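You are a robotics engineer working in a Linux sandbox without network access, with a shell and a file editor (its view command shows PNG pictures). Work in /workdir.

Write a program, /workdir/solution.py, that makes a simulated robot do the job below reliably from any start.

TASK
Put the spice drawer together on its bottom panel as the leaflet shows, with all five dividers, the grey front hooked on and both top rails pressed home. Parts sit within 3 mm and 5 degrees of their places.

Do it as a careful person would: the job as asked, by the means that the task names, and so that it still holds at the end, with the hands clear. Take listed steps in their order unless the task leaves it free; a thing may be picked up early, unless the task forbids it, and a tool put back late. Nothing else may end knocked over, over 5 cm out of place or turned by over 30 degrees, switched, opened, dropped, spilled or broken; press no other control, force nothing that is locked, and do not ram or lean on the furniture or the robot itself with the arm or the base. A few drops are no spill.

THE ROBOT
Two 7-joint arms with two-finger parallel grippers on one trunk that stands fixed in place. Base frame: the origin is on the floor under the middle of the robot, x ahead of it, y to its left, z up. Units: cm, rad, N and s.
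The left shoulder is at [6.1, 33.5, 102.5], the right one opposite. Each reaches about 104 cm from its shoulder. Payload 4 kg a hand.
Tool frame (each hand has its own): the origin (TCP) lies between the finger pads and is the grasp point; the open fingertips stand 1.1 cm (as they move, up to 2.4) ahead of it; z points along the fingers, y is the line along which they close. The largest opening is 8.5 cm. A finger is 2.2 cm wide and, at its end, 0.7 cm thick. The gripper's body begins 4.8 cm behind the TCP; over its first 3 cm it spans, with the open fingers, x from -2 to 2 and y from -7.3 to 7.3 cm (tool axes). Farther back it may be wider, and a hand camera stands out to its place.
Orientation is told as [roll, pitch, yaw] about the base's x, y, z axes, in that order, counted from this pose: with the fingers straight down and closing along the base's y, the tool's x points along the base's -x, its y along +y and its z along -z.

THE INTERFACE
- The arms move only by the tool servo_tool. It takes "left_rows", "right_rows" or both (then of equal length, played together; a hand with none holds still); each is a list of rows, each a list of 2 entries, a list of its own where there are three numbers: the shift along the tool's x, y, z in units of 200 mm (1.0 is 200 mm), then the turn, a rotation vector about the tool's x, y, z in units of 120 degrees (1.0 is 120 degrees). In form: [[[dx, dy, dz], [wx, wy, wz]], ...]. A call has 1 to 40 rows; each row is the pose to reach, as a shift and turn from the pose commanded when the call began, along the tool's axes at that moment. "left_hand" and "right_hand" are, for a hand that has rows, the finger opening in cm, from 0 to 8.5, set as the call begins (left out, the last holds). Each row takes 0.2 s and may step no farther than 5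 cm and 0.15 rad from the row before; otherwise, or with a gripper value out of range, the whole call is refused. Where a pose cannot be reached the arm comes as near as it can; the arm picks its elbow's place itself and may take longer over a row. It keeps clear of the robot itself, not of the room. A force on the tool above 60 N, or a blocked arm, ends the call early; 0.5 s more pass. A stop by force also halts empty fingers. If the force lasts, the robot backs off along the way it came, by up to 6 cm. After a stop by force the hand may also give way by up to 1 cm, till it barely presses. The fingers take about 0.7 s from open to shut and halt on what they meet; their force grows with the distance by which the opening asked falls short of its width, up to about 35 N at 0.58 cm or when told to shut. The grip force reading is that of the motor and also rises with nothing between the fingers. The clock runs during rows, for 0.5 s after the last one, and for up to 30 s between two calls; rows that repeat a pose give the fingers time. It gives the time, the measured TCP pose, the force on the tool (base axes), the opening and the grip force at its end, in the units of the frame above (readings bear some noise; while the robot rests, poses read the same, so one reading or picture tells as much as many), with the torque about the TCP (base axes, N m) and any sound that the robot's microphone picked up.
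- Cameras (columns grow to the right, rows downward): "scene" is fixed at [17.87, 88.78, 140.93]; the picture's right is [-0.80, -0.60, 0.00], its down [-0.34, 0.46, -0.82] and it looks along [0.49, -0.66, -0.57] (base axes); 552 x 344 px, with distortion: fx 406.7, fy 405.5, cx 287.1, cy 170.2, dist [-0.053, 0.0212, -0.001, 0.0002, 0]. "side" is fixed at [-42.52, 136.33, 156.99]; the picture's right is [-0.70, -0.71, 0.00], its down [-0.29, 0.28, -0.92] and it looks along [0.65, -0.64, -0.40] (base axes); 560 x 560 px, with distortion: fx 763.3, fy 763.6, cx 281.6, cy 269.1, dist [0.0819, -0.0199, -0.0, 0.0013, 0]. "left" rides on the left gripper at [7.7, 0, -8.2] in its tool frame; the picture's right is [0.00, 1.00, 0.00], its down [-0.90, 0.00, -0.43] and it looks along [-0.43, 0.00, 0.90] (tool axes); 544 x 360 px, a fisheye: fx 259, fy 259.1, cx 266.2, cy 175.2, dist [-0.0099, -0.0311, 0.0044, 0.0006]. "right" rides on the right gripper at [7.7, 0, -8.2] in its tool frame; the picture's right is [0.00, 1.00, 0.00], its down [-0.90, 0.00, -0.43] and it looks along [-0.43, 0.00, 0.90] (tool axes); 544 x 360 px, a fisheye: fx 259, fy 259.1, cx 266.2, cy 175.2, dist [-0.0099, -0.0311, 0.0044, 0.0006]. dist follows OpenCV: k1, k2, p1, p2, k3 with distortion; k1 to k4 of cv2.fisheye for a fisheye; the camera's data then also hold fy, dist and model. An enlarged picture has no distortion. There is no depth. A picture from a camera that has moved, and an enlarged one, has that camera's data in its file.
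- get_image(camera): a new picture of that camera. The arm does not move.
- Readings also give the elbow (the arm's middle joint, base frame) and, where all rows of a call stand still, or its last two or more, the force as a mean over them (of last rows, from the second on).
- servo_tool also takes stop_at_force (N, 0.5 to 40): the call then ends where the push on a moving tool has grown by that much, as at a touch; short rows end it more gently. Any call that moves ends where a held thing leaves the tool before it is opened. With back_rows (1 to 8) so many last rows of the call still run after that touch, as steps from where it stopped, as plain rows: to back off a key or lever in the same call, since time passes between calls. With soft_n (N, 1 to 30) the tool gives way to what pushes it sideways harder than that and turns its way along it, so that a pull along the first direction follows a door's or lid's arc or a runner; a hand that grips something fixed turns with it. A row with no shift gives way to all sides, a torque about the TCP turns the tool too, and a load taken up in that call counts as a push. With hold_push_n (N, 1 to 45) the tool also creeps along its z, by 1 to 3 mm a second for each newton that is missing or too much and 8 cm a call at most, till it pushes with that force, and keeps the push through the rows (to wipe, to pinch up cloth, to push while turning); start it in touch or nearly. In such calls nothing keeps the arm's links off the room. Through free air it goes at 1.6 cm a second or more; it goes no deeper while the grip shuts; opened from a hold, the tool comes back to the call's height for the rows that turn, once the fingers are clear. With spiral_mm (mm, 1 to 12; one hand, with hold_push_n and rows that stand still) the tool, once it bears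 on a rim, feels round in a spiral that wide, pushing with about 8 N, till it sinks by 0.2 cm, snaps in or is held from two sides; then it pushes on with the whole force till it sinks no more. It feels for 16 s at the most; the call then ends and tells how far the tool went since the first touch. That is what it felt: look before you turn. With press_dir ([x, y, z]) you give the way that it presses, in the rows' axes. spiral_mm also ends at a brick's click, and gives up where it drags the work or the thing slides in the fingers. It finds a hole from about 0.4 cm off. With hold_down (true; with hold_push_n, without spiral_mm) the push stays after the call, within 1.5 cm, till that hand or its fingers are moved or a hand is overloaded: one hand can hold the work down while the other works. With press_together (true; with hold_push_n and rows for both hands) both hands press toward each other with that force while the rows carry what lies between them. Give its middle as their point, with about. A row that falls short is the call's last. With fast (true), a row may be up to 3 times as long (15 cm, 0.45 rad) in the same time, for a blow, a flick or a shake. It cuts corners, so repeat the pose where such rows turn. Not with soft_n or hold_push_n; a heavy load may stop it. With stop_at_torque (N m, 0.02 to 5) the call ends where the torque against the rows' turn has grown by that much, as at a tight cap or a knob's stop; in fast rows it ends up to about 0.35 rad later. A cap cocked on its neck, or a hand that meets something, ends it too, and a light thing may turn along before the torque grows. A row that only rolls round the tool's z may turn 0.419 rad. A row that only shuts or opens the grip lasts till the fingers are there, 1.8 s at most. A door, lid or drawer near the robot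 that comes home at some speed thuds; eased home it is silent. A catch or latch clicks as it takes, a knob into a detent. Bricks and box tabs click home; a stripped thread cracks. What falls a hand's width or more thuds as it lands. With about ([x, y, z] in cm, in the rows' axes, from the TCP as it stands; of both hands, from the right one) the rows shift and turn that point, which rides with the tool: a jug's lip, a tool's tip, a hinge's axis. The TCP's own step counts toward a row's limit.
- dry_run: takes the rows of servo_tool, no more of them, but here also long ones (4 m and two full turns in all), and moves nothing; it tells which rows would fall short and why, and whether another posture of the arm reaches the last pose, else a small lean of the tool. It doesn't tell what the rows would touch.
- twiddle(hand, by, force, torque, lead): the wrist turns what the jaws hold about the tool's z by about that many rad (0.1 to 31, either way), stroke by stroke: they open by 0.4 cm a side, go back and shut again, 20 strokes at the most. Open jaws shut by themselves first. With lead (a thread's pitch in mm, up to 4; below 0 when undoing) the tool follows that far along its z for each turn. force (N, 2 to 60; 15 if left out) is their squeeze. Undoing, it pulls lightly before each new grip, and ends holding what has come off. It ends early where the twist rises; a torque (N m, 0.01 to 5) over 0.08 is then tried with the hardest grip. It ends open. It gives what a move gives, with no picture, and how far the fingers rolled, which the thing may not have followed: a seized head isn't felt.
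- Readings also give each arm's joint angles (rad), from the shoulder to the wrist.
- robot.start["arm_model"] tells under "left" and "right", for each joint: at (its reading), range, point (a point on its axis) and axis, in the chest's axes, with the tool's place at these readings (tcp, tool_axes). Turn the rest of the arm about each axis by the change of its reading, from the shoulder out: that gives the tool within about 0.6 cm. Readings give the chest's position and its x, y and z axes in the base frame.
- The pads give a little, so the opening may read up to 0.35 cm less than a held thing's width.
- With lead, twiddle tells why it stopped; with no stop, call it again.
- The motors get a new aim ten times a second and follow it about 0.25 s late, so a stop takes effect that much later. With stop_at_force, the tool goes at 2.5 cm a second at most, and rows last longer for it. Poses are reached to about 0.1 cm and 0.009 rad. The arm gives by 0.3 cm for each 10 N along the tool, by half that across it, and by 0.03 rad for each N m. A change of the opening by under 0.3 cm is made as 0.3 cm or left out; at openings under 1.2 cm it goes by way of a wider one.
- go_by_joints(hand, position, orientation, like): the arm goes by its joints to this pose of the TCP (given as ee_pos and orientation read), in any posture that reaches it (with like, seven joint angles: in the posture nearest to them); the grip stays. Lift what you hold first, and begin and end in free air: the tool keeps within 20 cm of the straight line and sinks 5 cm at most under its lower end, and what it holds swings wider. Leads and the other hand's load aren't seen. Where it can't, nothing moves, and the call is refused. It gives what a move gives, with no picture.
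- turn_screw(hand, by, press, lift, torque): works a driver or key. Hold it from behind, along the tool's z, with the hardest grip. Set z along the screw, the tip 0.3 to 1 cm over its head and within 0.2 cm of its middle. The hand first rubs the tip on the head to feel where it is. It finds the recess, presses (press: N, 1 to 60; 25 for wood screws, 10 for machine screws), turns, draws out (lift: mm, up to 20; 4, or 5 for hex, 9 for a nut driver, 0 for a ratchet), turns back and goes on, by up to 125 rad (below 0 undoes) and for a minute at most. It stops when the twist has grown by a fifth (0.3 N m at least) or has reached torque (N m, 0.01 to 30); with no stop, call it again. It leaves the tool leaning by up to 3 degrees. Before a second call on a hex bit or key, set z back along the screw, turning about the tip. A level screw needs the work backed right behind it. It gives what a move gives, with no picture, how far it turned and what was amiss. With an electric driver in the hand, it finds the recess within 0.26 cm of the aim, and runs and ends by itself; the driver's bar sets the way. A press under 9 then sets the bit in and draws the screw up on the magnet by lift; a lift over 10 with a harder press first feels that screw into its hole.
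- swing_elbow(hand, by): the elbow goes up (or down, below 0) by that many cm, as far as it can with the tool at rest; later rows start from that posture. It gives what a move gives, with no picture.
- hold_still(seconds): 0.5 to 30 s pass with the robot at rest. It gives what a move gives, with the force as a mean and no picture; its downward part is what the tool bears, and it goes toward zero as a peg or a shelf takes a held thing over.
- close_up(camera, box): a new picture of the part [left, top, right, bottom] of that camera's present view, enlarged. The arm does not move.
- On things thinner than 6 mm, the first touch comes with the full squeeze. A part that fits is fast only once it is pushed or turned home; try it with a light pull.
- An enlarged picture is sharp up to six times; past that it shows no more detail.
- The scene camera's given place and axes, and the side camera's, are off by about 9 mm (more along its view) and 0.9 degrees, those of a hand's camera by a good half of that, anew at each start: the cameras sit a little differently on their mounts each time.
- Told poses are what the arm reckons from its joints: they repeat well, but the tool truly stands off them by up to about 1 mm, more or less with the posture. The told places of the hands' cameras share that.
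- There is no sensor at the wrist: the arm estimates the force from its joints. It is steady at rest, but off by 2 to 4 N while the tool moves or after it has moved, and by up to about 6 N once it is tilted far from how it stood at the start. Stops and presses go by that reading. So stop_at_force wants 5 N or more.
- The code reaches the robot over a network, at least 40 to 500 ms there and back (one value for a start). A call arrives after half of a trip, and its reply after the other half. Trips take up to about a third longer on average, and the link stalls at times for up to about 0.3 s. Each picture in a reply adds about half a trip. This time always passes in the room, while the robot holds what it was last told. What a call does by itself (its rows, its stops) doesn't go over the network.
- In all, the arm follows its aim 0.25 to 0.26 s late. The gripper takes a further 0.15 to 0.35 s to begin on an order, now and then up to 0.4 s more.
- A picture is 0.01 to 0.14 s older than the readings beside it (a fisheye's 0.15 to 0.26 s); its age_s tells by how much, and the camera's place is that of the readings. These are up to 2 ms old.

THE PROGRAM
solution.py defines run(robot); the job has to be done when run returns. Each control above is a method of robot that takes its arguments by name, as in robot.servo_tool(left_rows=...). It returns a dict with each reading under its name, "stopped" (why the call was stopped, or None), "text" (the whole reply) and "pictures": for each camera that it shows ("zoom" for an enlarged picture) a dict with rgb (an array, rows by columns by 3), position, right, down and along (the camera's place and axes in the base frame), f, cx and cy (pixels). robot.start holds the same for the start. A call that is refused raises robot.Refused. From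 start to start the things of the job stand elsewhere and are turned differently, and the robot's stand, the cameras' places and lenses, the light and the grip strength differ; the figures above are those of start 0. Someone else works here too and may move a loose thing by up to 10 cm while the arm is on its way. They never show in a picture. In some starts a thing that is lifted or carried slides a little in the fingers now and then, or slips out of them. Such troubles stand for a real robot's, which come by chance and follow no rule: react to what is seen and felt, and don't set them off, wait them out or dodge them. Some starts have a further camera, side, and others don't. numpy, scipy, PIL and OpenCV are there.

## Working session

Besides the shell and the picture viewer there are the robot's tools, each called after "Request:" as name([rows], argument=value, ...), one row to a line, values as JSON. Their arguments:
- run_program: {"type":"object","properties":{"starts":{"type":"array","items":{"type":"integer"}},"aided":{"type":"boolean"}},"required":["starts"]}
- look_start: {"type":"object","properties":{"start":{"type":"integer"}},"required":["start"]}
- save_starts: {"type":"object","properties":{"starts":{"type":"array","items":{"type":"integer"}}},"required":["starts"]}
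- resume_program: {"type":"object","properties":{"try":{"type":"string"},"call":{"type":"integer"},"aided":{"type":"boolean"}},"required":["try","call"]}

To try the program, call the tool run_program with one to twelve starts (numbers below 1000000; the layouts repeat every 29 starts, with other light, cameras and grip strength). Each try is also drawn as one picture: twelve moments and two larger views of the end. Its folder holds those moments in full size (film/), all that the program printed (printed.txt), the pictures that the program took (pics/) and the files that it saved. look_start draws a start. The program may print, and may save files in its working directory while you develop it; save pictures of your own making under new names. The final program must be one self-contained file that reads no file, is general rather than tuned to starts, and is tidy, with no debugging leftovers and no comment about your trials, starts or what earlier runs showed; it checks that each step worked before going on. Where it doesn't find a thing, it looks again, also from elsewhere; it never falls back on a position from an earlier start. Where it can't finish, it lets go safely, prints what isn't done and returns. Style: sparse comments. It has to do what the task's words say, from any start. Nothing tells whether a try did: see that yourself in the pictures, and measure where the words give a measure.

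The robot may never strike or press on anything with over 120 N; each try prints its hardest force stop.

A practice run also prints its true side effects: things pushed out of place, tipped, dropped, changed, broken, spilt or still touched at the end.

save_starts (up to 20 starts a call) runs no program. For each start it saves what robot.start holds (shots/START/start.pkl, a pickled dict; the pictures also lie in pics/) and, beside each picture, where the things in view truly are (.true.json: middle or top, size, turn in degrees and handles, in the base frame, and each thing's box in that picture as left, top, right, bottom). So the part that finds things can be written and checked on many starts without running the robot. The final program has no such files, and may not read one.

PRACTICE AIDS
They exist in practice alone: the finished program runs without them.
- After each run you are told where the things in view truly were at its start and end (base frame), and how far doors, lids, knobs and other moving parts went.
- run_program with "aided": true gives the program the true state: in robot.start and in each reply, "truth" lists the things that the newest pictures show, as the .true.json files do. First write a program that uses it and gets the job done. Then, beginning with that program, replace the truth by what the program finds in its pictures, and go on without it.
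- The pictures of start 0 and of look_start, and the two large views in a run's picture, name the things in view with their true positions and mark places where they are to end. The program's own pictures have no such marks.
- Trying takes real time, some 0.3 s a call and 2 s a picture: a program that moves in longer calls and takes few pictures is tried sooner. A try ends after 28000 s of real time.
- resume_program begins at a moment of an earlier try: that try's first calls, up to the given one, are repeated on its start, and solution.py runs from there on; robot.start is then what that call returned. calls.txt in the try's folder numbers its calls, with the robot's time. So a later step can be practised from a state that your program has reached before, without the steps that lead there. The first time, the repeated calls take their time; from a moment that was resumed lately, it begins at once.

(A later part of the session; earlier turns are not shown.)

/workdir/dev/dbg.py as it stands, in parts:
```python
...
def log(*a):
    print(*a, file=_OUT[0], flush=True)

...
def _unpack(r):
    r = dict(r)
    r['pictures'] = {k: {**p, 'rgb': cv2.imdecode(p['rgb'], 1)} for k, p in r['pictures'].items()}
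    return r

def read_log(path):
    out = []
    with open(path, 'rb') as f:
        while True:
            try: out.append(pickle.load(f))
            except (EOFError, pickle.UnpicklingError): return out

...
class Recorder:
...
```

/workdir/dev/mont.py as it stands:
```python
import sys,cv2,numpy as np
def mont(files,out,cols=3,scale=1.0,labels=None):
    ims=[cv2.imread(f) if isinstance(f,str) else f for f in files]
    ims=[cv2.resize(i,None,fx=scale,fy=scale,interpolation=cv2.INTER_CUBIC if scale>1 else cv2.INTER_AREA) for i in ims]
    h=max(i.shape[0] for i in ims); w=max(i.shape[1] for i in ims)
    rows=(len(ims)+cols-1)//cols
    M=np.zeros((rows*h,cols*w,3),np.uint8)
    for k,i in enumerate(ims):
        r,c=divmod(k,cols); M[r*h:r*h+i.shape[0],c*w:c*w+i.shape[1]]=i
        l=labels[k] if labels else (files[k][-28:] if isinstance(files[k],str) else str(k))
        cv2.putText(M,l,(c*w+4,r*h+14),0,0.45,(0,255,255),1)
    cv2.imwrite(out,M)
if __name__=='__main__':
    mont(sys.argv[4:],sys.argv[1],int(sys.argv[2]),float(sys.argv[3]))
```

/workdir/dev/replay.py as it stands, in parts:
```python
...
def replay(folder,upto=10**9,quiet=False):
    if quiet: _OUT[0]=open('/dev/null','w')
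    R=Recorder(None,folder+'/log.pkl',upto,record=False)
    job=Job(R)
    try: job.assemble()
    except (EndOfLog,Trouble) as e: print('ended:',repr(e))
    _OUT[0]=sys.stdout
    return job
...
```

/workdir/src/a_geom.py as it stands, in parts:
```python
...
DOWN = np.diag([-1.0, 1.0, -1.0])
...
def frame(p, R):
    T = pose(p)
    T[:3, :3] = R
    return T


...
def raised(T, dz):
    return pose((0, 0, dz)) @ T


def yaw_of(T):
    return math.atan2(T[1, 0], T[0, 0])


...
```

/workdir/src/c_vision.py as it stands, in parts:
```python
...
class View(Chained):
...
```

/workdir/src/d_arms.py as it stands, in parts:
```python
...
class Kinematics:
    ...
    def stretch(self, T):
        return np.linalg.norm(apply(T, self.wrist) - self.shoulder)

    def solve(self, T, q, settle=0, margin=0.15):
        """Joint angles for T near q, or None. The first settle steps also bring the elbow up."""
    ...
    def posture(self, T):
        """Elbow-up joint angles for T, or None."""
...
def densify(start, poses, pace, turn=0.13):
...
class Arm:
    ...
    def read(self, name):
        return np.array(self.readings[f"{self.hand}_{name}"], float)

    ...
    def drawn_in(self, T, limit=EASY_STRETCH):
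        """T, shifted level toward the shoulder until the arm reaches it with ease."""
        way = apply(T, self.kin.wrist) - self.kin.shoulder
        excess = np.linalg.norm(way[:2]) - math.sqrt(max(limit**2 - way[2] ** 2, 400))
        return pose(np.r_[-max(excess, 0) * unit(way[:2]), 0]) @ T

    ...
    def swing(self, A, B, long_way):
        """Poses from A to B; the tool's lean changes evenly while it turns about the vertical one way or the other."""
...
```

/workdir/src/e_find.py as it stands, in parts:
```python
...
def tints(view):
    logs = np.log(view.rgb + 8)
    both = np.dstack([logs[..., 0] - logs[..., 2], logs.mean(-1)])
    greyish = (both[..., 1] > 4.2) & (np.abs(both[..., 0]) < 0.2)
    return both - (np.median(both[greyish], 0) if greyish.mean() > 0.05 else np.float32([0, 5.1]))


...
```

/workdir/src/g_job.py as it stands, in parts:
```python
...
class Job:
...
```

```bash
cd /workdir; cat src/g_job.py; cat dev/dbg.py dev/build.sh
```

```text
BENCH = 74.0
# Where to look first for each kind, counted sideways from the panel.
FIRST_LOOK = {"side": 28, "end": 28, "dark": -25, "light": -25, "front": 48, "rail": -38}
# Shifts tried after a part has landed on a rim: along it, and across it at the end that was caught.
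NUDGES = [(0, 0), (0, 0), (0, 0.08), (0, -0.08), (0.1, 0), (-0.1, 0), (0, 0.15), (0, -0.15), (0.2, 0), (-0.2, 0)]


class DrawerMoved(Trouble):
    pass


class Job:
    def __init__(self, robot):
        readings = dict(robot.start)
        self.arms = [Arm(robot, hand, readings) for hand in HANDS]
        self.arms[0].other, self.arms[1].other = self.arms[::-1]
        self.base = Node(flat(65, 20, BENCH))
        self.panel = Body(SHAPES["panel"], [self.base], "panel")
        self.loose, self.placed, self.racks = [], [], []
        self.free = {kind: list(seats) for kind, seats in SEATS.items()}
        self.centre = self.base.T[:2, 3]
        self.random = np.random.default_rng(0)

    @property
    def bench(self):
        return self.base.T[2, 3]

    @property
    def drawer(self):
        return [self.panel] + self.placed

    @property
    def scene(self):
        return self.drawer + self.loose

    def left_to_fit(self, kind):
        return COUNT[kind] - sum(b.kind == kind for b in self.placed)

    def unfound(self, kind):
        return self.left_to_fit(kind) - sum(b.kind == kind for b in self.loose)

    def fly(self, arm, *poses, grip=None):
        """Goes to the poses by way of a level at which the hand and its load clear all parts."""
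        level = self.bench + 15
        if arm.load:
            level = max(level, self.bench + 10.5 - arm.load.chain[1].T[:3, 3] @ poses[0][2, :3])
        up, over = (arm.drawn_in(raised(T, max(level - T[2, 3], 0)), 72) for T in (arm.aim, poses[0]))
        arm.travel([up], [over, *poses], grip)

    def park(self, arm):
        T = hand_pose((40, 45 * np.sign(arm.kin.shoulder[1]), self.bench + 32), 0, 0.3)
        if np.linalg.norm(arm.T[:3, 3] - T[:3, 3]) > 3:
            self.fly(arm, T)

    def use(self, arm):
        self.park(arm.other)
        if not arm.calibrated:
            self.calibrate(arm)

    # Finding things

    def spots(self, first):
        """Points of the bench to look at: the given one, then others by their distance from it."""
        x, y = self.centre
        grid = [(x + dx, y + dy) for dx in (-8, 8, 22) for dy in range(-52, 70, 15) if y + dy > -42]
        return [tuple(first)] + sorted(grid, key=lambda p: np.hypot(1.5 * (p[0] - first[0]), p[1] - first[1]))

    def view_of(self, spot, arm=None):
        T = hand_pose((min(spot[0] - 8, self.centre[0] + 16), max(spot[1], -38), self.bench + 26), 0, 0.5)
        if arm is None:
            left, right = self.arms
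            arm = left if left.kin.stretch(T) < max(EASY_STRETCH + 4, right.kin.stretch(T)) else right
            self.use(arm)
        self.fly(arm, arm.drawn_in(T), grip=8.5)
        return arm.look()

    def find_drawer(self):
        arm, before = self.arms[0], self.base.T
        self.park(arm.other)
        for spot in self.spots(before[:2, 3])[:12]:
            view = self.view_of(spot, arm)
            if self.placed:
                found = [b.T @ inv(seat) for _, b in standing([view], "side", self.bench + PANEL_TOP, [], 5)
                         for seat in SEATS["side"]]
            else:
                found = [b.T @ flat(0, 0, 0, turn) for _, b in standing([view], "panel", self.bench, [], 3)[:1]
                         for turn in (0, math.pi)]
            for T in sorted(found, key=lambda T: abs(yaw_of(inv(before) @ T))):
                self.base.T = T
                if self.locate([view]) > 0.85:
                    return
            self.base.T = before
        raise Trouble("the bottom panel was not found")

    def locate(self, views, wide=True):
        """Fits the drawer, its parts and a held one to the views. Returns how well the drawer fits."""
        self.base.loosen((0.5, 0.5, 0.05, 0.001, 0.001, 0.03))
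        bodies = self.drawer + [arm.load for arm in self.arms if arm.load]
        fit(views, bodies, self.scene, widths=(0.4, 0.2, 0.1, 0.05, 0.035) if wide else (0.1, 0.05, 0.035))
        self.base.T = flat(*self.base.T[:3, 3], yaw_of(self.base.T))
        return support(views, self.drawer, bodies + self.loose)

    def calibrate(self, arm):
        """Finds how the hand's camera sits on its mount, from views of the drawer from several sides."""
        for _ in range(3):
            views, centre = [], self.base.T[:3, 3]
            way = math.atan2(*(centre - arm.kin.shoulder)[1::-1])
            for heading, tilt, back in ((0, 0.45, 3), (1.2, 0.6, 5), (-1.2, 0.6, 5), (0, 0.8, 10)):
                T = flat(*centre, way + heading) @ hand_pose((-back, 0, 15 + 5 * bool(self.placed)), 0, tilt)
                if arm.kin.stretch(T) > EASY_STRETCH + 6:
                    T = flat(*centre, way + heading / 3) @ hand_pose((-back, 0, 22), 0, tilt + 0.25)
                self.fly(arm, arm.drawn_in(T), grip=8.5)
                views.append(arm.look(sigma=(0.02, 0.02, 0.02, 0.0005, 0.0005, 0.0005)))
            before = self.base.T
            self.base.loosen((0.1, 0.1, 0.05, 0, 0, 0.01) if arm.other.calibrated else (1, 1, 1, 0, 0, 0.03))
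            fit(views, self.drawer, self.scene, widths=(0.8, 0.4, 0.2, 0.1, 0.05, 0.035))
            if min(support([view], self.drawer, self.scene) for view in views) > 0.8:
                arm.mount.loosen((0,) * 6)
                arm.calibrated = True
                return
            arm.mount.T, self.base.T = arm.told_mount, before
            self.park(arm)
            self.find_drawer()
            self.park(arm.other)
        raise Trouble(f"the {arm.hand} camera could not be calibrated")

    def search(self, kinds, first=None):
        """Looks over the bench until all loose parts of these kinds are known."""
        spots = self.spots(self.centre + (2, FIRST_LOOK[kinds[0]]) if first is None else first)
        seen = []
        while any(self.unfound(kind) for kind in kinds):
            if not spots or len(seen) > 24:
                raise Trouble(f"a {' or '.join(k for k in kinds if self.unfound(k))} was not found")
            seen.append(spots.pop(0))
            view = self.view_of(seen[-1])
            floor = self.bench + RACK_FLOOR * (kinds[0] in RACKED)
            found = [f for kind in kinds if self.unfound(kind)
                     for f in standing([view], kind, floor, self.scene, COUNT[kind] + 3)]
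            doubtful = []
            for score, body in sorted(found, key=lambda f: -f[0]):
                if not self.unfound(body.kind) or score < 0.6 or any(overlap(body, b) for b in self.scene):
                    continue
                off_centre = min(np.linalg.norm(body.T[:2, 3] - spot) for spot in seen) > 5
                if score > (0.9 if off_centre else 0.84):
                    self.loose.append(body)
                    if body.kind in RACKED:
                        self.racks.append(Body(RACK, [Node(raised(body.T, -RACK_FLOOR))]))
                elif off_centre:
                    doubtful.append(body)
            spots[:0] = [tuple(b.T[:2, 3]) for b in doubtful if self.unfound(b.kind)][:1]

    def confirm(self, part, view):
        """Refines a loose part's place from close by. Returns whether it still stands as it was found."""
        node, scores = part.chain[0], []
        start = node.T
        for turn in (math.pi, 0) if part.kind in ("side", "end") else (0,):
            node.T = start @ flat(0, 0, 0, turn)
            node.loosen((0.5, 0.5, 0, 0, 0, 0.03))
            fit([view], [part], self.scene, widths=(0.3, 0.15, 0.07, 0.035))
            scores.append(support([view], [part], self.scene))
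        return scores[-1] > 0.8 and scores[-1] == max(scores)

    # Moving things

    def make_room(self):
        """Slides the panel with the fingertips to where the arms reach all round it."""
        arm = self.arms[0]
        obstacles = self.racks + [b for b in self.loose if b.kind not in RACKED]
        goal = working_place(self.arms, self.base.T, self.loose, self.free, obstacles)[:2, 3]
        for _ in range(3):
            shift = np.r_[goal - self.base.T[:2, 3], 0]
            if np.linalg.norm(shift) < 0.7:
                return
            self.use(arm)
            top = PANEL_TOP + HEIGHT["dark"] * (self.left_to_fit("dark") < 2) + fingertip(6.5)
            presses = [self.base.T @ hand_pose((0, 0, top), heading, 0) for heading in (0, math.pi)]
            T = max(presses, key=lambda T: T[:2, 0] @ (T[:2, 3] - arm.kin.shoulder[:2]))
            T = arm.drawn_in(T, 70)
            self.fly(arm, raised(T, 1), grip=6.5)
            arm.move(raised(T, -0.8), pace=0.3, stop_at_force=6)
            arm.move(arm.aim, pose(1.05 * shift) @ arm.aim, pace=0.5, hold_push_n=12 + 6 * bool(self.placed))
            arm.go(raised(arm.aim, 3))
            self.base.T = pose(shift) @ self.base.T
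            self.find_drawer()

    def plan(self, kind):
        for _ in range(2):
            seats = [seat for seat in self.free[kind]
                     if kind != "front" or room(SHAPES[kind], self.base.T @ seat, self.racks) > 0.4]
            parts = [b for b in self.loose if b.kind == kind]
            plan = share_out(self.arms, parts, [self.base.T @ seat for seat in seats])
            if plan:
                return plan[0]
            self.make_room()
        raise Trouble(f"no arm can bring the {kind} to its place")

    def take(self, arm, part, G):
        """Grips a loose part and lifts it off. Returns whether that worked."""
        self.fly(arm, arm.drawn_in(raised(part.T @ G, 9), 71), grip=THICK[part.kind] + 1.8)
        if not self.confirm(part, arm.look()):
            return False
        arm.go(raised(part.T @ G, 3.5))
        if not arm.move(part.T @ G, stop_at_force=8, pace=0.5):
            arm.grip(0)
            view, node = arm.look(), part.chain[0]
            node.loosen((0.2, 0.2, 0.03, 0.005, 0.003, 0.02))
            fit([view], [part], self.scene)
            if abs(arm.opening - THICK[part.kind]) < 0.2 and support([view], [part], self.scene) > 0.75:
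                self.loose.remove(part)
                part.home, part.grasp = node.T, arm.T
                part.chain = [view.chain[0], Node(inv(view.chain[0].T) @ node.T)]
                part.chain[1].loosen((0.05, 0.05, 0.05, 0.001, 0.004, 0.004))
                arm.load = part
                arm.go(raised(arm.aim, 2.5), pace=0.8)
                return True
            arm.grip(THICK[part.kind] + 1.8)
        arm.go(raised(arm.aim, 4))
        return False

    def release(self, arm):
        part, arm.load = arm.load, None
        arm.play([arm.T] * 2)
        arm.grip(THICK[part.kind] + 1.4)
        arm.go(raised(arm.aim, 3.5), pace=2)

    def put_back(self, arm):
        part = arm.load
        arm.go(raised(arm.aim, 1.5))
        self.fly(arm, raised(part.grasp, 3))
        arm.go(raised(part.grasp, 2))
        arm.move(raised(part.grasp, -0.1), pace=0.3, stop_at_force=6)
        part.chain = [Node(part.home)]
        self.loose.append(part)
        self.release(arm)

    # Fitting parts

    def target(self, kind, seat):
        """The seat, shifted with the walls that guide the part."""
        walls = [b for b in self.placed if b.kind == GUIDE[kind]]
        if not walls:
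            return self.base.T @ seat
        tips = []
        for tip in apply(seat, [(-11, 0, 0), (11, 0, 0)]):
            wall = min(walls, key=lambda b: abs(apply(inv(b.seat), tip)[1]))
            tips.append(apply(wall.chain[1].T @ inv(wall.seat), tip))
        way = tips[1] - tips[0]
        return self.base.T @ flat(*np.mean(tips, 0)[:2], seat[2, 3], math.atan2(way[1], way[0]))

    def sight(self, arm, zoom=False, wide=False):
        """Measures the held part against the drawer, in one picture."""
        part, views = arm.load, [arm.look()]
        part.chain[0] = views[0].chain[0]
        if zoom:
            s, x = np.sign((inv(part.T) @ arm.T)[0, 0]), part.shape.hi[0]
            end = itertools.product((s * (x - 5), s * (x + 1.5)), (-2, 2), (-1, HEIGHT[part.kind]))
            views.append(arm.look(apply(part.T, list(end))))
            views[1].chain[0] = part.chain[0]
        before = self.base.T
        if self.locate(views, wide) < 0.75:
            self.base.T = before
            raise DrawerMoved("the drawer is not where it was")
        return support(views, [part], self.scene)

    def settle(self, arm, goal):
        """Brings the held part to the goal. The joints stick a little, so each try comes in afresh."""
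        hold = arm.load.chain[1].T
        aim = goal @ inv(hold)
        for k in range(10):
            miss = twist(inv(goal) @ arm.T @ hold)
            if abs(miss[5]) < 0.0015 + 0.0002 * k and np.abs(miss[3:5]).max() < 0.006:
                break
            arm.play([raised(aim, 0.8) @ pose((0, 0, 0), self.random.normal(0, 0.02, 3)), aim, aim])
        for k in range(12):
            miss = twist(inv(goal) @ arm.T @ hold)
            if np.abs(miss[:2]).max() < 0.02 + 0.002 * k and abs(miss[2]) < 0.08:
                break
            aim = frame(goal[:3, 3] - (arm.T @ hold)[:3, 3] + arm.T[:3, 3], arm.aim[:3, :3])
            away = np.r_[self.random.normal(0, 0.3, 2), self.random.uniform(0.5, 1)]
            arm.play([pose(away) @ aim, aim, aim])

    def heights(self, arm, seat):
        """How far the two ends of the held part are above their seats."""
        part = arm.load
        return apply(inv(self.base.T @ seat) @ arm.T @ part.chain[1].T, [(-11, 0, 0), (11, 0, 0)])[:, 2]

    def enter(self, arm, seat):
        """Lowers the held part a little way into its grooves or onto its pegs."""
        kind, hold, caught = arm.load.kind, arm.load.chain[1], 0
        entry = ENTRY[kind]
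        # The front comes down with its foot swung out, clear of the panel's edge.
        lean = pose((0, 0, 5.2)) @ pose(rotvec=(-0.025 * (kind == "front"), 0, 0)) @ pose((0, 0, -5.2))
        for along, across in NUDGES:
            arm.go(raised(self.target(kind, seat), entry + 0.3) @ lean @ inv(hold.T), pace=1.5)
            self.sight(arm, zoom=True)
            nudge = flat(along, across / (1 + abs(caught)), 0, across * caught / 22)
            self.settle(arm, raised(self.target(kind, seat), entry + 0.3) @ nudge @ lean)
            top = arm.aim
            arm.play([raised(top, -depth) for depth in (0.2, 0.4, 0.55, 0.7, 0.7, 0.7)])
            self.sight(arm)
            heights = self.heights(arm, seat)
            if heights.max() < entry - 0.2:
                return
            caught = np.sign(heights[1] - heights[0]) * (np.ptp(heights) > 0.15)
            arm.go(raised(top, 0.3))
        raise Trouble(f"the {kind} does not go in")

    def sink(self, arm, seat):
        """Lowers the held part until it sits, working it past what it catches on."""
        line = arm.aim
        for along, across in NUDGES:
            side_step = apply(frame((0, 0, 0), arm.load.T[:3, :3]), (along, across, 0))
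            aim = frame(np.r_[line[:2, 3] + side_step[:2], arm.aim[2, 3]], line[:3, :3])
            arm.move(aim, raised(aim, -self.heights(arm, seat).mean() - 0.2), pace=0.25, stop_at_force=7)
            if self.heights(arm, seat).max() < 0.2:
                return
            arm.go(raised(arm.T, 0.4))
        raise Trouble(f"the {arm.load.kind} sticks above its seat")

    def push(self, arm, force):
        arm.play([arm.aim] * 10, hold_push_n=force, press_dir=(-arm.aim[2, :3]).tolist())

    def press_home(self, arm, rail, snaps):
        """Presses a rail with the shut fingertips until it snaps."""
        lean = arm.aim[:3, :3]
        corners = apply(frame((0, 0, 0), lean), [(x, 0, fingertip(0)) for x in (-1.1, 1.1)])
        tip = corners[corners[:, 2].argmin()]
        for x in (0, -PEG_X / 2, PEG_X / 2, -PEG_X, PEG_X, 0):
            T = frame(apply(rail.T, (x, 0, HEIGHT["rail"])) - tip, lean)
            if arm.snaps > snaps or arm.kin.stretch(raised(T, 2)) > MAX_STRETCH:
                continue
            arm.go(raised(T, 2))
            arm.grip(0)
            arm.move(raised(T, -0.5), pace=0.3, stop_at_force=6)
            for force in (25, 45):
                if arm.snaps == snaps:
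                    self.push(arm, force)
            arm.go(raised(T, 2))
        if arm.snaps == snaps:
            print("A rail was pressed hard all along, but gave no snap.")

    def fit_part(self, arm, seat):
        part = arm.load
        kind, hold, snaps = part.kind, part.chain[1], arm.snaps
        over = raised(self.target(kind, seat), max(ENTRY[kind] + 2, 7.6 * (kind == "front")))
        over = over @ pose((0, -0.7 * (kind == "front"), 0)) @ inv(hold.T)
        midway = pose((min(self.base.T[0, 3] - over[0, 3], 0), 0, 0)) @ over
        self.fly(arm, raised(midway, self.bench + 10.5 - (over @ hold.T)[2, 3]), arm.drawn_in(raised(over, 3), 72),
                 arm.drawn_in(over, 72))
        self.sight(arm, wide=True)
        if kind == "front":
            arm.go(raised(self.target(kind, seat), ENTRY[kind] + 0.5) @ pose((0, -0.6, 0)) @ inv(hold.T), pace=1.5)
        self.enter(arm, seat)
        self.sink(arm, seat)
        for force in {"rail": (12, 20, 28), "front": ()}.get(kind, (8,)):
            if arm.snaps == snaps:
                self.push(arm, force)
        part.seat = min(self.free[kind], key=lambda s: np.linalg.norm(s[:2, 3] - seat[:2, 3]))
        part.chain = [self.base, Node(inv(self.base.T) @ self.target(kind, part.seat))]
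        self.free[kind] = [s for s in self.free[kind] if s is not part.seat and kind != "front"]
        self.placed.append(part)
        self.release(arm)
        if kind == "rail":
            self.press_home(arm, part, snaps)

    def check(self, arm, part):
        """Looks at a part that was just fitted. Returns whether it sits in its place."""
        node = part.chain[1]
        arm.go(arm.drawn_in(raised(arm.aim, 6), 71))
        node.loosen((0.15, 0.15, 0.15, 0.02, 0.01, 0.01))
        views = [arm.look()]
        self.locate(views)
        miss = twist(inv(part.seat) @ node.T)
        sits = support(views, [part], self.scene) > 0.75 and np.abs(miss[:3]).max() < 0.3
        node.prior, node.sigma = part.seat, np.array((0.05, 0.05, 0, 0.02 * (part.kind == "front"), 0, 0.003))
        node.T = part.seat @ flat(miss[0], miss[1], 0, miss[5])
        return sits

    def fit_next(self, kind):
        """One try at fitting a part of this kind."""
        self.search((kind,))
        move = self.plan(kind)
        arm, part, seat = move.arm, move.part, inv(self.base.T) @ move.goal
        self.use(arm)
        if not self.take(arm, part, move.grasp):
            self.loose.remove(part)
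            self.search((kind,), part.T[:2, 3])
            return
        try:
            self.fit_part(arm, seat)
        except DrawerMoved:
            self.put_back(arm)
            self.find_drawer()
            self.make_room()
            return
        if not self.check(arm, part):
            print(f"A {kind} seems not to sit in its place.")

    def assemble(self):
        self.find_drawer()
        self.calibrate(self.arms[0])
        self.centre = self.base.T[:2, 3]
        for kinds in (("dark", "light"), ("side", "end"), ("front",)):
            self.search(kinds)
        self.make_room()
        for kind in SEATS:
            for _ in range(COUNT[kind] + 6):
                if self.left_to_fit(kind):
                    self.fit_next(kind)
            if self.left_to_fit(kind):
                raise Trouble(f"the {kind} could not be fitted")

    def withdraw(self):
        for arm in self.arms:
            if arm.load:
                self.put_back(arm)
            self.park(arm)


def run(robot):
    job = Job(robot)
    try:
        job.assemble()
        print("The drawer is assembled.")
    except Trouble as trouble:
        todo = ", ".join(f"{job.left_to_fit(kind)} {kind}" for kind in SEATS if job.left_to_fit(kind))
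        print(f"Not done: {trouble}. Still to fit: {todo}.")
    job.withdraw()


# ---------------- development only ----------------
import pickle, time, traceback, os, sys
np.set_printoptions(precision=3, suppress=True, linewidth=220, legacy='1.25')
_KIND = {'drawer bottom': 'panel', 'drawer side': 'side', 'drawer end': 'end', 'dark divider': 'dark', 'light divider': 'light', 'walnut top rail': 'rail', 'grey shaker front': 'front'}
_OUT = [sys.stdout]
def log(*a):
    print(*a, file=_OUT[0], flush=True)

def _pack(reply):
    r = dict(reply)
    r['pictures'] = {k: {**p, 'rgb': cv2.imencode('.png', np.asarray(p['rgb'], np.uint8), [cv2.IMWRITE_PNG_COMPRESSION, 1])[1]} for k, p in (reply.get('pictures') or {}).items()}
    return r

def _unpack(r):
    r = dict(r)
    r['pictures'] = {k: {**p, 'rgb': cv2.imdecode(p['rgb'], 1)} for k, p in r['pictures'].items()}
    return r

def read_log(path):
    out = []
    with open(path, 'rb') as f:
        while True:
            try: out.append(pickle.load(f))
            except (EOFError, pickle.UnpicklingError): return out

class EndOfLog(BaseException):
    pass

class Recorder:
    def __init__(self, robot, replay=None, upto=10**9, record=True):
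        self.robot, self.n = robot, 0
        self.Refused = robot.Refused if robot else type('Refused', (Exception,), {})
        self.past = read_log(replay)[:upto + 1] if replay else []
        self.start = _unpack(self.past[0][2]) if replay else robot.start
        self.file = open('log.pkl', 'wb') if record else None
        self.truth = []
        self.write('start', {}, self.start)
    def write(self, name, args, reply):
        if self.file:
            pickle.dump((name, args, _pack(reply) if isinstance(reply, dict) else reply), self.file); self.file.flush()
        if isinstance(reply, dict):
            self.t = reply.get('t', getattr(self, 't', 0))
            if reply.get('truth') and reply.get('pictures'): self.truth = reply['truth']
            heard = [l for l in reply['text'].splitlines() if l.startswith('heard') or l.startswith(('left hand', 'right hand'))]
            if heard or (reply['stopped'] and 'as much as was asked' not in reply['stopped']):
                log(f"    !! call {self.n} {name}: {reply['stopped']} {heard}")
    def __getattr__(self, name):
        def call(**args):
            self.n += 1
            if self.n < len(self.past):
                was, _, reply = self.past[self.n]
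                if was != name: raise EndOfLog(f'replay diverged at {self.n}: {was} vs {name}')
                reply = _unpack(reply) if isinstance(reply, dict) else reply
            elif self.robot is None:
                raise EndOfLog('end of log')
            else:
                try: reply = getattr(self.robot, name)(**args)
                except self.Refused as e: reply = str(e)
            self.write(name, args, reply)
            if isinstance(reply, str):
                log('    !! refused', name, reply); raise self.Refused(reply)
            return reply
        return call

def _desc(a):
    if isinstance(a, Arm): return a.hand
    if isinstance(a, Body): return f"{a.kind}@{a.T[:3, 3].round(2)}/{math.degrees(yaw_of(a.T)):.1f}"
    if isinstance(a, Move): return f"{a.arm.hand} {_desc(a.part)} -> {_desc(a.goal)} cost {a.cost:.1f} G {a.grasp[:3, 3].round(1)} tilt {math.acos(-a.grasp[2, 2]):.2f}"
    if isinstance(a, np.ndarray) and a.shape == (4, 4): return f"{a[:3, 3].round(2)}/{math.degrees(yaw_of(a)):.1f}"
    if isinstance(a, (list, tuple)): return '(' + ','.join(_desc(x) for x in a) + ')'
    if isinstance(a, View): return 'view'
    if isinstance(a, float): return f'{a:.3f}'
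    return str(a)

def _trace(cls, name, extra=None, before=False):
    f = getattr(cls, name, None)
    if f is None: return
    def g(self, *a, **k):
        R = self.arms[0].robot
        n0 = R.n
        head = f"{name}({', '.join(_desc(x) for x in a)})"
        if before: log(f"[{R.n} t={R.t:.0f}] {head} ...")
        try:
            r = f(self, *a, **k)
        except Trouble as e:
            log(f"  [{n0}-{R.n}] {head} RAISED {type(e).__name__}: {e}"); raise
        if not before or r is not None or extra:
            log(f"  [{n0}-{R.n}] {head} -> {_desc(r)} {extra(self, *a) if extra else ''}")
        return r
    setattr(cls, name, g)

def _true(job, kinds=None, near=None):
    out = []
    for t in job.arms[0].robot.truth:
        k = _KIND.get(t['name'])
        if k and (kinds is None or k in kinds) and (near is None or np.hypot(*(np.array(t['centre'][:2]) - near[:2])) < 2.5):
            out.append(f"{k}{t['centre']}/{t['yaw']:.0f}/t{t['tilt']}/z{t['foot_top_z']}")
    return ' '.join(out)

MM = np.array([10, 10, 10, 1000, 1000, 1000])
def _hold(job, arm, *a):
    p = arm.load
    return f"hold {(twist(inv(p.chain[1].prior) @ p.chain[1].T) * MM).round(1)} base {(twist(inv(job.base.prior) @ job.base.T) * MM).round(1)} true {_true(job, [p.kind], p.T[:3, 3])}"
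def _state(job, arm, *a):
    return f"F {arm.read('ft_force')} M {arm.read('torque')} w {arm.opening}"

_trace(Job, 'fit_next', before=True)
_trace(Job, 'make_room', before=True)
_trace(Job, 'put_back', before=True)
_trace(Job, 'find_drawer', lambda j: f"{_desc(j.panel)} true {_true(j, ['panel'])}")
_trace(Job, 'calibrate', lambda j, a: f"{twist(inv(a.told_mount) @ a.mount.T)} {_desc(j.panel)}")
_trace(Job, 'view_of')
_trace(Job, 'plan')
_trace(Job, 'confirm', lambda j, p, v: f"{_desc(p)} {support([v], [p], j.scene):.2f} true {_true(j, [p.kind], p.T[:3, 3])}")
_trace(Job, 'take', _state)
_trace(Job, 'sight', _hold)
_trace(Job, 'settle', lambda j, a, g: (twist(inv(g) @ a.T @ a.load.chain[1].T) * MM).round(1))
_trace(Job, 'heights', lambda j, a, s: f"miss {(twist(inv(j.target(a.load.kind, s)) @ a.T @ a.load.chain[1].T) * MM).round(1)} " + _state(j, a))
_trace(Job, 'push', _state)
_trace(Job, 'check', lambda j, a, p: f"{(twist(inv(p.seat) @ p.chain[1].T) * MM).round(1)} true {_true(j, [p.kind], p.T[:3, 3])} {_true(j, ['panel'])}")
_search = Job.search
def _logged_search(self, kinds, *a):
    had = list(self.loose)
    try: _search(self, kinds, *a)
    finally:
        if had != self.loose: log('  found', _desc([b for b in self.loose if b not in had]))
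Job.search = _logged_search
_standing = standing
def standing(views, kind, *a):
    r = _standing(views, kind, *a)
    log('      cand', kind, ' '.join(f"{s:.2f}@{b.T[0,3]:.0f},{b.T[1,3]:.0f}/{math.degrees(yaw_of(b.T)):.0f}" for s, b in r[:6]))
    return r

_run = run
RESUME = None
def run(robot):
    _OUT[0] = open('trace.txt', 'w')
    R = Recorder(robot, *(RESUME or ()))
    try: _run(R)
    except Exception: log(traceback.format_exc()); print(traceback.format_exc()[-600:])
    print('calls', R.n, 't', R.t)
#!/bin/bash
# usage: build.sh extra files...
cd /workdir
cat src/[a-z]_*.py "$@" > solution.py
python3 -c "import ast;ast.parse(open('solution.py').read())" && wc -l solution.py
```

```bash
cd /workdir; ls; ls runs | tail; ls runs/$(ls runs | tail -1); cat dev/replay.py dev/t7.py dev/data.py dev/pics.py dev/calls.py
```

```text
dev
pics
runs
shots
solution.py
src
start0
view
014_start42
014_start50
014_start52
014_start53
014_start55
014_start56
015_start58
015_start61
015_start68
015_start71
calls.txt
film
film.png
log.pkl
pics
printed.txt
solution.py
trace.txt
# usage: replay.py run_folder [upto] ; replays the log offline with the present sources
import glob,sys
for f in sorted(glob.glob('/workdir/src/[a-z]_*.py'))+['/workdir/dev/dbg.py']: exec(compile(open(f).read(),f,'exec'))
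sys.path.insert(0,'/workdir/dev')
from mont import mont
def overlay(view,bodies,scene=(),up=1,width=0.05):
    im=cv2.resize(view.rgb[:,:,::-1].astype(np.uint8),None,fx=up,fy=up,interpolation=cv2.INTER_CUBIC)
    for e in read_edges([view],bodies,scene,0.25):
        m,w=e.match(width)
        for uv,n,ww in zip(e.uv,e.normal,w):
            t=np.array([n[1],-n[0]])*2.0/up
            a=((uv-t+0.5)*up-0.5)*16; b=((uv+t+0.5)*up-0.5)*16
            cv2.line(im,tuple(map(int,a)),tuple(map(int,b)),(0,255,0) if ww>0.2 else (0,0,255),1,cv2.LINE_AA,4)
    return im
VIEWS={}
_look=Arm.look
def look(self,*a,**k):
    v=_look(self,*a,**k); VIEWS[self.robot.n]=v
    for n in sorted(VIEWS)[:-12]: del VIEWS[n]
    return v
Arm.look=look
def replay(folder,upto=10**9,quiet=False):
    if quiet: _OUT[0]=open('/dev/null','w')
    R=Recorder(None,folder+'/log.pkl',upto,record=False)
    job=Job(R)
    try: job.assemble()
    except (EndOfLog,Trouble) as e: print('ended:',repr(e))
    _OUT[0]=sys.stdout
    return job
if __name__=='__main__' and len(sys.argv)>1 and sys.argv[0].endswith('replay.py'):
    job=replay(sys.argv[1],*[int(a) for a in sys.argv[2:3]])
exec(open('/workdir/dev/data.py').read())
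FL={'panel':74,'side':74.8,'end':74.8,'dark':74.8,'light':74.8,'rail':74,'front':74}
N={'panel':1,'side':2,'end':2,'dark':2,'light':3,'rail':2,'front':1}
VW={'panel':['l0'],'side':['l1'],'end':['l1'],'dark':['r1'],'light':['r1'],'rail':['r0','r1'],'front':['l2','l1']}
kinds=sys.argv[1].split(',') if len(sys.argv)>1 else list(FL)
for f in FILES:
    d,bodies,views=load(f)
    line=f[18:25]
    for k in kinds:
        t=time.time()
        found=standing([views[n] for n in VW[k]],k,FL[k],[],N[k]+3)
        s=''
        for sc,b in found[:N[k]+2]:
            ok=False
            for tb in bodies:
                if tb.kind==k:
                    e=twist(inv(tb.T)@b.T)
                    a=abs(e[5]) if k in('side','end','front') else abs(math.remainder(e[5],math.pi))
                    ok|=np.linalg.norm(e[:2])<0.5 and a<0.03
            s+=f" {sc:.2f}{'+' if ok else '-'}"
        line+=f" | {k}{s} ({time.time()-t:.1f})"
    print(line,flush=True)
import pickle,glob,json,sys,os,time
for f in sorted(glob.glob('/workdir/src/[a-e]_*.py')): exec(open(f).read())
exec(open('/workdir/dev/aid.py').read())
sys.path.insert(0,'/workdir/dev')
from mont import mont
def load(f,calibrate=True):
    d=pickle.load(open(f,'rb'))
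    seen=[];bodies=[]
    for t in d['truth']:
        if t['name'] in KIND:
            k,T=true_pose(t)
            if any(k==b.kind and np.linalg.norm(T[:3,3]-b.T[:3,3])<0.5 for b in bodies): continue
            bodies.append(Body(SHAPES[k],[Node(T,(0.05,0.05,0,0,0,0.01))],k))
    mounts={};views={}
    for e in d['log']:
        m=mounts.setdefault(e['hand'],Node(e['told'],(0.5,0.5,0.5,0.01,0.01,0.01)))
        tool=Node(camera_pose(e['picture'])@inv(e['told']))
        views[e['name']]=View(e['picture'],[tool,m],[Body(gripper_shape(8.5),[tool])])
    if calibrate:
        c=f.replace('log.pkl','cal.pkl')
        if os.path.exists(c):
            ms,Ts=pickle.load(open(c,'rb'))
            for h in ms: mounts[h].T=ms[h]
            for b,T in zip(bodies,Ts): b.chain[0].T=T
        else:
            big=[b for b in bodies if b.kind in('panel',)]
            fit(list(views.values()),big,bodies,widths=(0.8,0.4,0.2))
            fit(list(views.values()),bodies,widths=(0.2,0.1,0.05))
            pickle.dump(({h:m.T for h,m in mounts.items()},[b.T for b in bodies]),open(c,'wb'))
        for m in mounts.values(): m.loosen((0,)*6)
    return d,bodies,views
FILES=sorted(glob.glob('/workdir/runs/01[34]_*/log.pkl'))
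def overlay(view,bodies,scene=(),up=1,width=0.05):
    im=cv2.resize(view.rgb[:,:,::-1].astype(np.uint8),None,fx=up,fy=up,interpolation=cv2.INTER_CUBIC)
    for e in read_edges([view],bodies,scene,0.25):
        m,w=e.match(width)
        for uv,n,ww in zip(e.uv,e.normal,w):
            t=np.array([n[1],-n[0]])*2.0/up
            a=((uv-t+0.5)*up-0.5)*16; b=((uv+t+0.5)*up-0.5)*16
            cv2.line(im,tuple(map(int,a)),tuple(map(int,b)),(0,255,0) if ww>0.2 else (0,0,255),1,cv2.LINE_AA,4)
    return im
# usage: pics.py run_folder cols scale call numbers...  -> view/m.png
import sys,pickle,cv2
sys.path.insert(0,'/workdir/dev')
from mont import mont
L=[]
with open(sys.argv[1]+'/log.pkl','rb') as f:
    while True:
        try: L.append(pickle.load(f))
        except Exception: break
want=[]
for a in sys.argv[4:]:
    lo,_,hi=a.partition('-'); want+=range(int(lo),min(int(hi or lo),len(L)-1)+1)
ims,labels=[],[]
for n in want:
    r=L[n][2]
    if isinstance(r,dict):
        for k,p in r['pictures'].items():
            ims.append(cv2.imdecode(p['rgb'],1)[:,:,::-1].copy()); labels.append(f'{n} {k}')
mont(ims,'/workdir/view/m.png',int(sys.argv[2]),float(sys.argv[3]),labels); print(labels)
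# usage: calls.py run_folder from to
import sys,pickle,numpy as np
L=[]
with open(sys.argv[1]+'/log.pkl','rb') as f:
    while True:
        try: L.append(pickle.load(f))
        except Exception: break
for n in range(int(sys.argv[2]),min(int(sys.argv[3])+1,len(L))):
    name,a,r=L[n]
    if not isinstance(r,dict): print(n,name,a,r); continue
    h='right' if 'right_rows' in a or a.get('hand')=='right' or a.get('camera')=='right' else 'left'
    o={k:(len(v) if k.endswith('rows') else np.round(v,2).tolist() if isinstance(v,(list,float)) else v) for k,v in a.items()}
    g=lambda k:r.get(h+'_'+k)
    print(n,f"{r.get('t')}",name[:5],o,g('ee_pos'),g('orientation'),'F',g('ft_force'),'w',g('grip_width'),*( [g('joint angles')] if len(sys.argv)>4 else []),(r['stopped'] or '')[:60])
```

```bash
cd /workdir; grep -n "cand\|view_of\|found" runs/015_start68/trace.txt | head -30 | cut -c1-220; cat > dev/t10.py <<'E'
import sys
sys.argv=sys.argv[:1]+sys.argv[1:]
exec(open('/workdir/dev/replay.py').read().split("if __name__")[0])
L=read_log('/workdir/runs/015_start68/log.pkl')
for n in range(1,60):
    r=L[n][2]
    if isinstance(r,dict) and r['pictures'] and L[n][0]=='get_image':
        p=list(_unpack(r)['pictures'].values())[0]
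        v=View(p,[]); t=tints(v)
        print(n, (v.rgb.max(-1)>=252).mean().round(3), np.median(v.rgb.reshape(-1,3),0))
E
python3 dev/t10.py
```

```text
1:  [2-5] view_of((65.000,20.000), left) -> view 
2:      cand panel 0.92@68,14/-98 0.91@68,15/82 0.54@68,15/172 0.54@68,14/172 0.39@69,18/172 0.35@69,18/82
5:  [13-15] view_of((69.889,-10.934)) -> view 
6:      cand dark 0.99@66,-15/1 0.99@66,-7/1 0.73@60,-7/2 0.42@71,-30/1 0.36@70,-25/13
7:      cand light 1.00@66,-11/1 0.98@66,-18/1 0.92@66,-4/1 0.73@62,-11/1 0.71@62,-18/1 0.64@62,-4/2
8:  found (light@[ 65.73 -10.9   74.83]/1.5,dark@[ 65.83 -14.58  74.8 ]/1.5,dark@[65.65 -7.21 74.8 ]/1.4,light@[ 65.9  -18.29  74.83]/1.4,light@[65.52 -3.53 74.82]/1.4)
9:  [15-17] view_of((69.889,42.066)) -> view 
10:      cand side 0.51@69,33/-2 0.49@72,33/-2 0.47@70,33/178 0.45@72,33/178 0.41@62,21/-104 0.40@62,21/76
11:      cand end 1.00@71,33/178 0.73@71,33/-2 0.46@76,17/-101 0.44@76,17/79 0.36@62,19/77 0.35@62,19/-103
12:  [17-19] view_of((75.889,37.066)) -> view 
13:      cand side 1.00@71,38/-2 0.60@71,38/178 0.57@72,33/-2 0.57@72,33/178 0.56@70,33/-2 0.54@70,33/178
14:      cand end 1.00@71,33/178 0.98@71,33/-2 0.42@76,16/-101 0.41@76,16/79 0.38@75,16/79 0.38@75,16/-101
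15:  [19-21] view_of((75.889,52.066)) -> view 
16:      cand side 0.99@71,46/178 0.95@70,33/-2 0.89@70,33/178 0.60@71,46/-2 0.49@72,42/-2 0.46@73,42/178
17:      cand end 1.00@71,33/179 0.98@71,42/-2 0.96@71,33/-1 0.70@71,42/178 0.60@70,46/178 0.59@70,46/-2
18:  found (end@[70.89 33.29 74.85]/178.3,side@[70.9  37.54 74.85]/-1.7,side@[71.31 46.24 74.85]/178.4,end@[71.19 41.91 74.84]/-1.7)
19:  [21-23] view_of((69.889,62.066)) -> view 
20:      cand front 0.92@76,62/-157 0.54@77,62/-157 0.53@76,62/23 0.49@78,63/23 0.48@64,99/-1 0.29@64,99/180
21:  found (front@[75.59 61.5  74.07]/-157.0)
23:  [28-30] view_of((61.889,14.066), left) -> view 
24:      cand panel 0.91@64,14/-98 0.91@64,14/82 0.55@63,14/172 0.52@64,13/172 0.37@65,18/172 0.32@65,17/82
26:  [35-37] view_of((61.889,14.066), left) -> view 
27:      cand panel 0.90@63,14/-98 0.90@63,14/82 0.58@61,14/172 0.56@63,14/172 0.42@62,11/82 0.31@62,10/173
29:  [43-46] view_of((61.889,14.066), left) -> view 
30:      cand panel 0.91@63,14/82 0.91@63,14/-98 0.59@61,14/172 0.56@63,14/172 0.45@62,14/84 0.29@61,14/-3
167:  [350-362] view_of((69.889,-23.934)) -> view 
168:      cand rail 1.00@70,-27/12 0.99@72,-34/1 0.75@52,-61/0 0.64@36,-27/177 0.56@77,-33/1
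169:  found (rail@[ 70.47 -27.14  74.08]/12.3,rail@[ 72.25 -33.56  74.06]/0.7)
5 0.176 [171. 156. 141.]
7 0.298 [179. 166. 150.]
9 0.379 [193. 178. 167.]
11 0.355 [188. 173. 150.]
13 0.277 [176. 164. 148.]
15 0.139 [159. 142. 123.]
17 0.218 [197. 187. 176.]
19 0.174 [174. 165. 154.]
21 0.123 [184. 174. 160.]
23 0.182 [203. 193. 179.]
30 0.164 [164. 147. 130.]
37 0.193 [172. 154. 137.]
46 0.151 [160. 143. 127.]
48 0.178 [189. 178. 163.]
53 0.083 [157. 133. 106.]
56 0.152 [173. 161. 121.]
59 0.069 [164. 149. 114.]
```

```bash
cd /workdir; cat > dev/t11.py <<'E'
import sys
exec(open('/workdir/dev/replay.py').read().split("if __name__")[0])
L=read_log('/workdir/runs/015_start71/log.pkl')
R=Recorder(None,'/workdir/runs/015_start71/log.pkl',0,record=False)
n=[i for i,l in enumerate(L) if l[0]=='go_by_joints'];print(n,[L[i][1:] if isinstance(L[i][2],str) else L[i][1] for i in n])
job=Job(R); arm=job.arms[0]
for i in range(1,n[-1]-1):
    if isinstance(L[i][2],dict): arm.readings.update({k:v for k,v in L[i][2].items() if k!='pictures'})
arm.aim=arm.T
a=L[n[-1]][1]
B=raised(frame(a['position'],Rotation.from_euler('xyz',a['orientation']).as_matrix()@DOWN),-5)
print(arm.T,arm.q,B,arm.kin.posture(B),arm.kin.limits.T)
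A=arm.drawn_in(raised(arm.T,10),72)
for lw in (False,True):
    rows=densify(arm.aim,[A]+arm.swing(A,B,lw)+[B],8,0.3)
    q=arm.q
    for T in rows:
        q=arm.kin.solve(T,q,settle=1,margin=0.08)
        print(lw,T[:3,3].round(0),round(yaw_of(T),2),round(arm.kin.stretch(T)),q)
        if q is None: break
E
python3 dev/t11.py; tail -22 runs/015_start71/trace.txt | cut -c1-250
```

```text
[73, 379] [{'hand': 'left', 'position': [65.16894186174407, 42.78517971641908, 94.50189048156408], 'orientation': [1.4398926495573505e-11, 0.6999999999898994, -3.1025794176004284], 'like': [-0.3838850172744777, 0.45754114140412566, -0.21289592532286952, 1.909099703462596, -0.2724816239947826, 0.09728934635898495, 0.44855833890088836]}, ({'hand': 'left', 'position': [54.162005775444825, 20.01644521759369, 94.06623250035565], 'orientation': [0.0012225845744063824, 0.8507444624843119, 1.5833167716209129], 'like': [-0.2203475791866282, 0.6604795834475112, -0.010299163195527847, 1.6529266728559457, -0.8920842808270296, 1.2257190493902743, 2.2648100225982466]}, 'it found no way there; nothing moved')]
[[  0.645  -0.223   0.731  71.35 ]
 [ -0.147  -0.975  -0.168 -26.29 ]
 [  0.75    0.001  -0.661  79.17 ]
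 [  0.      0.      0.      1.   ]] [ 1.127  1.379  0.798  0.735 -0.244  0.508 -0.782] [[ 0.008 -1.     0.008 54.162]
 [-0.659 -0.012 -0.752 20.016]
 [ 0.752  0.001 -0.659 89.066]
 [ 0.     0.     0.     1.   ]] [-0.224  0.747 -0.015  1.689 -0.927  1.148  2.367] [[-3.054 -2.199 -3.054  0.035 -3.054 -2.042 -3.054]
 [ 3.054  2.199  3.054  2.531  3.054  2.042  3.054]]
False [ 71. -26.  84.] -0.22 69 [ 1.091  1.278  0.654  0.733 -0.034  0.56  -0.838]
False [ 71. -26.  89.] -0.22 69 [ 1.048  1.196  0.514  0.702  0.141  0.638 -0.872]
False [ 69. -21.  89.] -0.37 62 [ 0.999  0.998  0.376  1.141  0.297  0.288 -0.795]
False [ 68. -16.  89.] -0.52 56 [ 0.865  0.864  0.238  1.423  0.432  0.044 -0.691]
False [ 66. -11.  89.] -0.67 51 [ 0.642  0.772  0.043  1.62   0.581 -0.118 -0.562]
False [64. -6. 89.] -0.82 48 [ 0.333  0.733 -0.221  1.749  0.814 -0.189 -0.483]
False [62. -1. 89.] -0.97 46 [-0.037  0.771 -0.557  1.818  1.226 -0.151 -0.553]
False [60.  5. 89.] -1.11 45 [-0.158  0.745 -0.495  1.843  1.824 -0.361 -0.952]
False [58. 10. 89.] -1.26 45 [-0.155  0.708 -0.266  1.826  1.96  -0.679 -0.923]
False [56. 15. 89.] -1.41 47 [-0.192  0.717 -0.131  1.771  2.098 -0.926 -0.862]
False [54. 20. 89.] -1.56 49 [-0.247  0.748 -0.054  1.686  2.235 -1.131 -0.792]
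False [54. 20. 89.] -1.56 49 [-0.235  0.747 -0.035  1.687  2.225 -1.14  -0.785]
True [ 71. -26.  84.] -0.22 69 [ 1.091  1.278  0.654  0.733 -0.034  0.56  -0.838]
True [ 71. -26.  89.] -0.22 69 [ 1.048  1.196  0.514  0.702  0.141  0.638 -0.872]
True [ 69. -22.  89.] 0.05 69 [ 1.114  1.191  0.553  0.727  0.281  0.832 -1.208]
True [ 66. -17.  89.] 0.33 69 [ 1.122  1.184  0.49   0.725  0.415  1.06  -1.474]
True [ 63. -11.  89.] 0.6 69 [ 1.095  1.173  0.387  0.724  0.515  1.284 -1.696]
True [60. -5. 89.] 0.88 69 [ 1.046  1.167  0.285  0.72   0.566  1.491 -1.892]
True [57. -1. 89.] 1.15 69 [ 0.983  1.164  0.2    0.718  0.566  1.671 -2.077]
True [54.  3. 89.] 1.43 69 [ 0.91   1.163  0.135  0.716  0.522  1.822 -2.262]
True [51.  7. 89.] 1.7 69 [ 0.832  1.163  0.089  0.716  0.439  1.941 -2.453]
True [48.  8. 89.] 1.98 69 None
  found (rail@[ 71.   -17.99  74.11]/1.9,rail@[ 72.41 -26.41  74.07]/167.1)
  [341-341] plan(rail) -> left rail@[ 71.   -17.99  74.11]/1.9 -> [76.77 19.48 80.91]/-89.1 cost 4.4 G [-0.8  0.   2.7] tilt 0.70 
  [343-343] confirm(rail@[ 71.   -17.99  74.11]/1.9, view) -> True rail@[ 70.97 -18.12  74.11]/1.9 0.99 true rail[70.9, -18.1, 74.6]/-88/t0/z[74.0, 75.3]
  [341-348] take(left, rail@[ 71.   -17.99  74.11]/1.9, [-0.84  0.    2.71]/0.0) -> True F [ 0.3 -0.7 -0.9] M [0.08 0.37 0.09] w 1.27
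  [351-352] sight(left) -> 0.993 hold [-0.   0.  -0.  -0.   0.2  0.4] base [-0.  -0.1 -0.4  0.   0.   0.1] true rail[76.8, 19.4, 84.3]/-179/t0/z[83.6, 85.0]
  [353-355] sight(left) -> 0.956 hold [ 0.1 -0.1 -0.   0.  -0.1 -0.2] base [-0.2  0.1 -0.2  0.   0.   1.3] true rail[76.8, 19.3, 82.6]/-179/t0/z[81.9, 83.3]
  [355-357] settle(left, [76.77 19.47 81.95]/-89.0) -> None [-0.  -0.1  0.1  2.5 -2.1 -1.2]
  [358-359] sight(left) -> 0.973 hold [ 0.  -0.   0.1  0.  -0.3  1.7] base [ 0.1 -0.4 -0.   0.   0.  -1.1] true rail[76.8, 19.4, 81.9]/-179/t0/z[81.1, 82.6]
  [359-359] heights(left, [  0.   -11.35   6.8 ]/180.0) -> [0.384 0.433] miss [ 0.  -0.2  4.1  1.  -2.2 -0.7] F [ 1.  -0.3 -1.1] M [ 0.08  0.27 -0.11] w 1.27
  [359-359] heights(left, [  0.   -11.35   6.8 ]/180.0) -> [0.384 0.433] miss [ 0.  -0.2  4.1  1.  -2.2 -0.7] F [ 1.  -0.3 -1.1] M [ 0.08  0.27 -0.11] w 1.27
  [360-360] heights(left, [  0.   -11.35   6.8 ]/180.0) -> [0.063 0.156] miss [ 0.2 -0.1  1.1  2.5 -4.2 -1.4] F [0.5 0.2 2.9] M [-0.02  0.23 -0.13] w 1.27
  [360-361] push(left, 12) -> None F [-1.5  1.3 12.5] M [-0.03  0.29 -0.13] w 1.27
    !! call 362 servo_tool: None ['heard: snap']
  [361-362] push(left, 20) -> None F [-3.3  1.9 18.9] M [-0.11  0.42 -0.15] w 1.32
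  [366-368] check(left, rail@[76.82 19.47 80.85]/91.0) -> True [-0.  -0.7  0.   0.   0.  -0.4] true rail[76.9, 19.4, 81.5]/-179/t1/z[80.8, 82.1] panel[65.4, 19.3, 75.2]/1/t0/z[74.0, 76.4]
[368 t=635] fit_next(rail) ...
  [368-368] plan(rail) -> left rail@[ 72.41 -26.41  74.07]/167.1 -> [54.18 19.08 80.87]/90.8 cost 1.0 G [1.  0.  2.6] tilt 0.85 
  [372-372] confirm(rail@[ 72.41 -26.41  74.07]/167.1, view) -> True rail@[ 72.3  -26.5   74.07]/167.1 0.99 true rail[72.2, -26.5, 74.6]/77/t0/z[74.0, 75.3]
  [368-377] take(left, rail@[ 72.41 -26.41  74.07]/167.1, [0.98 0.   2.58]/180.0) -> True F [ 0.8 -1.3 -1.8] M [0.15 0.01 0.13] w 1.27
    !! refused go_by_joints it found no way there; nothing moved
  [368-379] fit_next(rail) RAISED Trouble: the left arm found no way (it found no way there; nothing moved)
[379 t=653] put_back(left) ...
```

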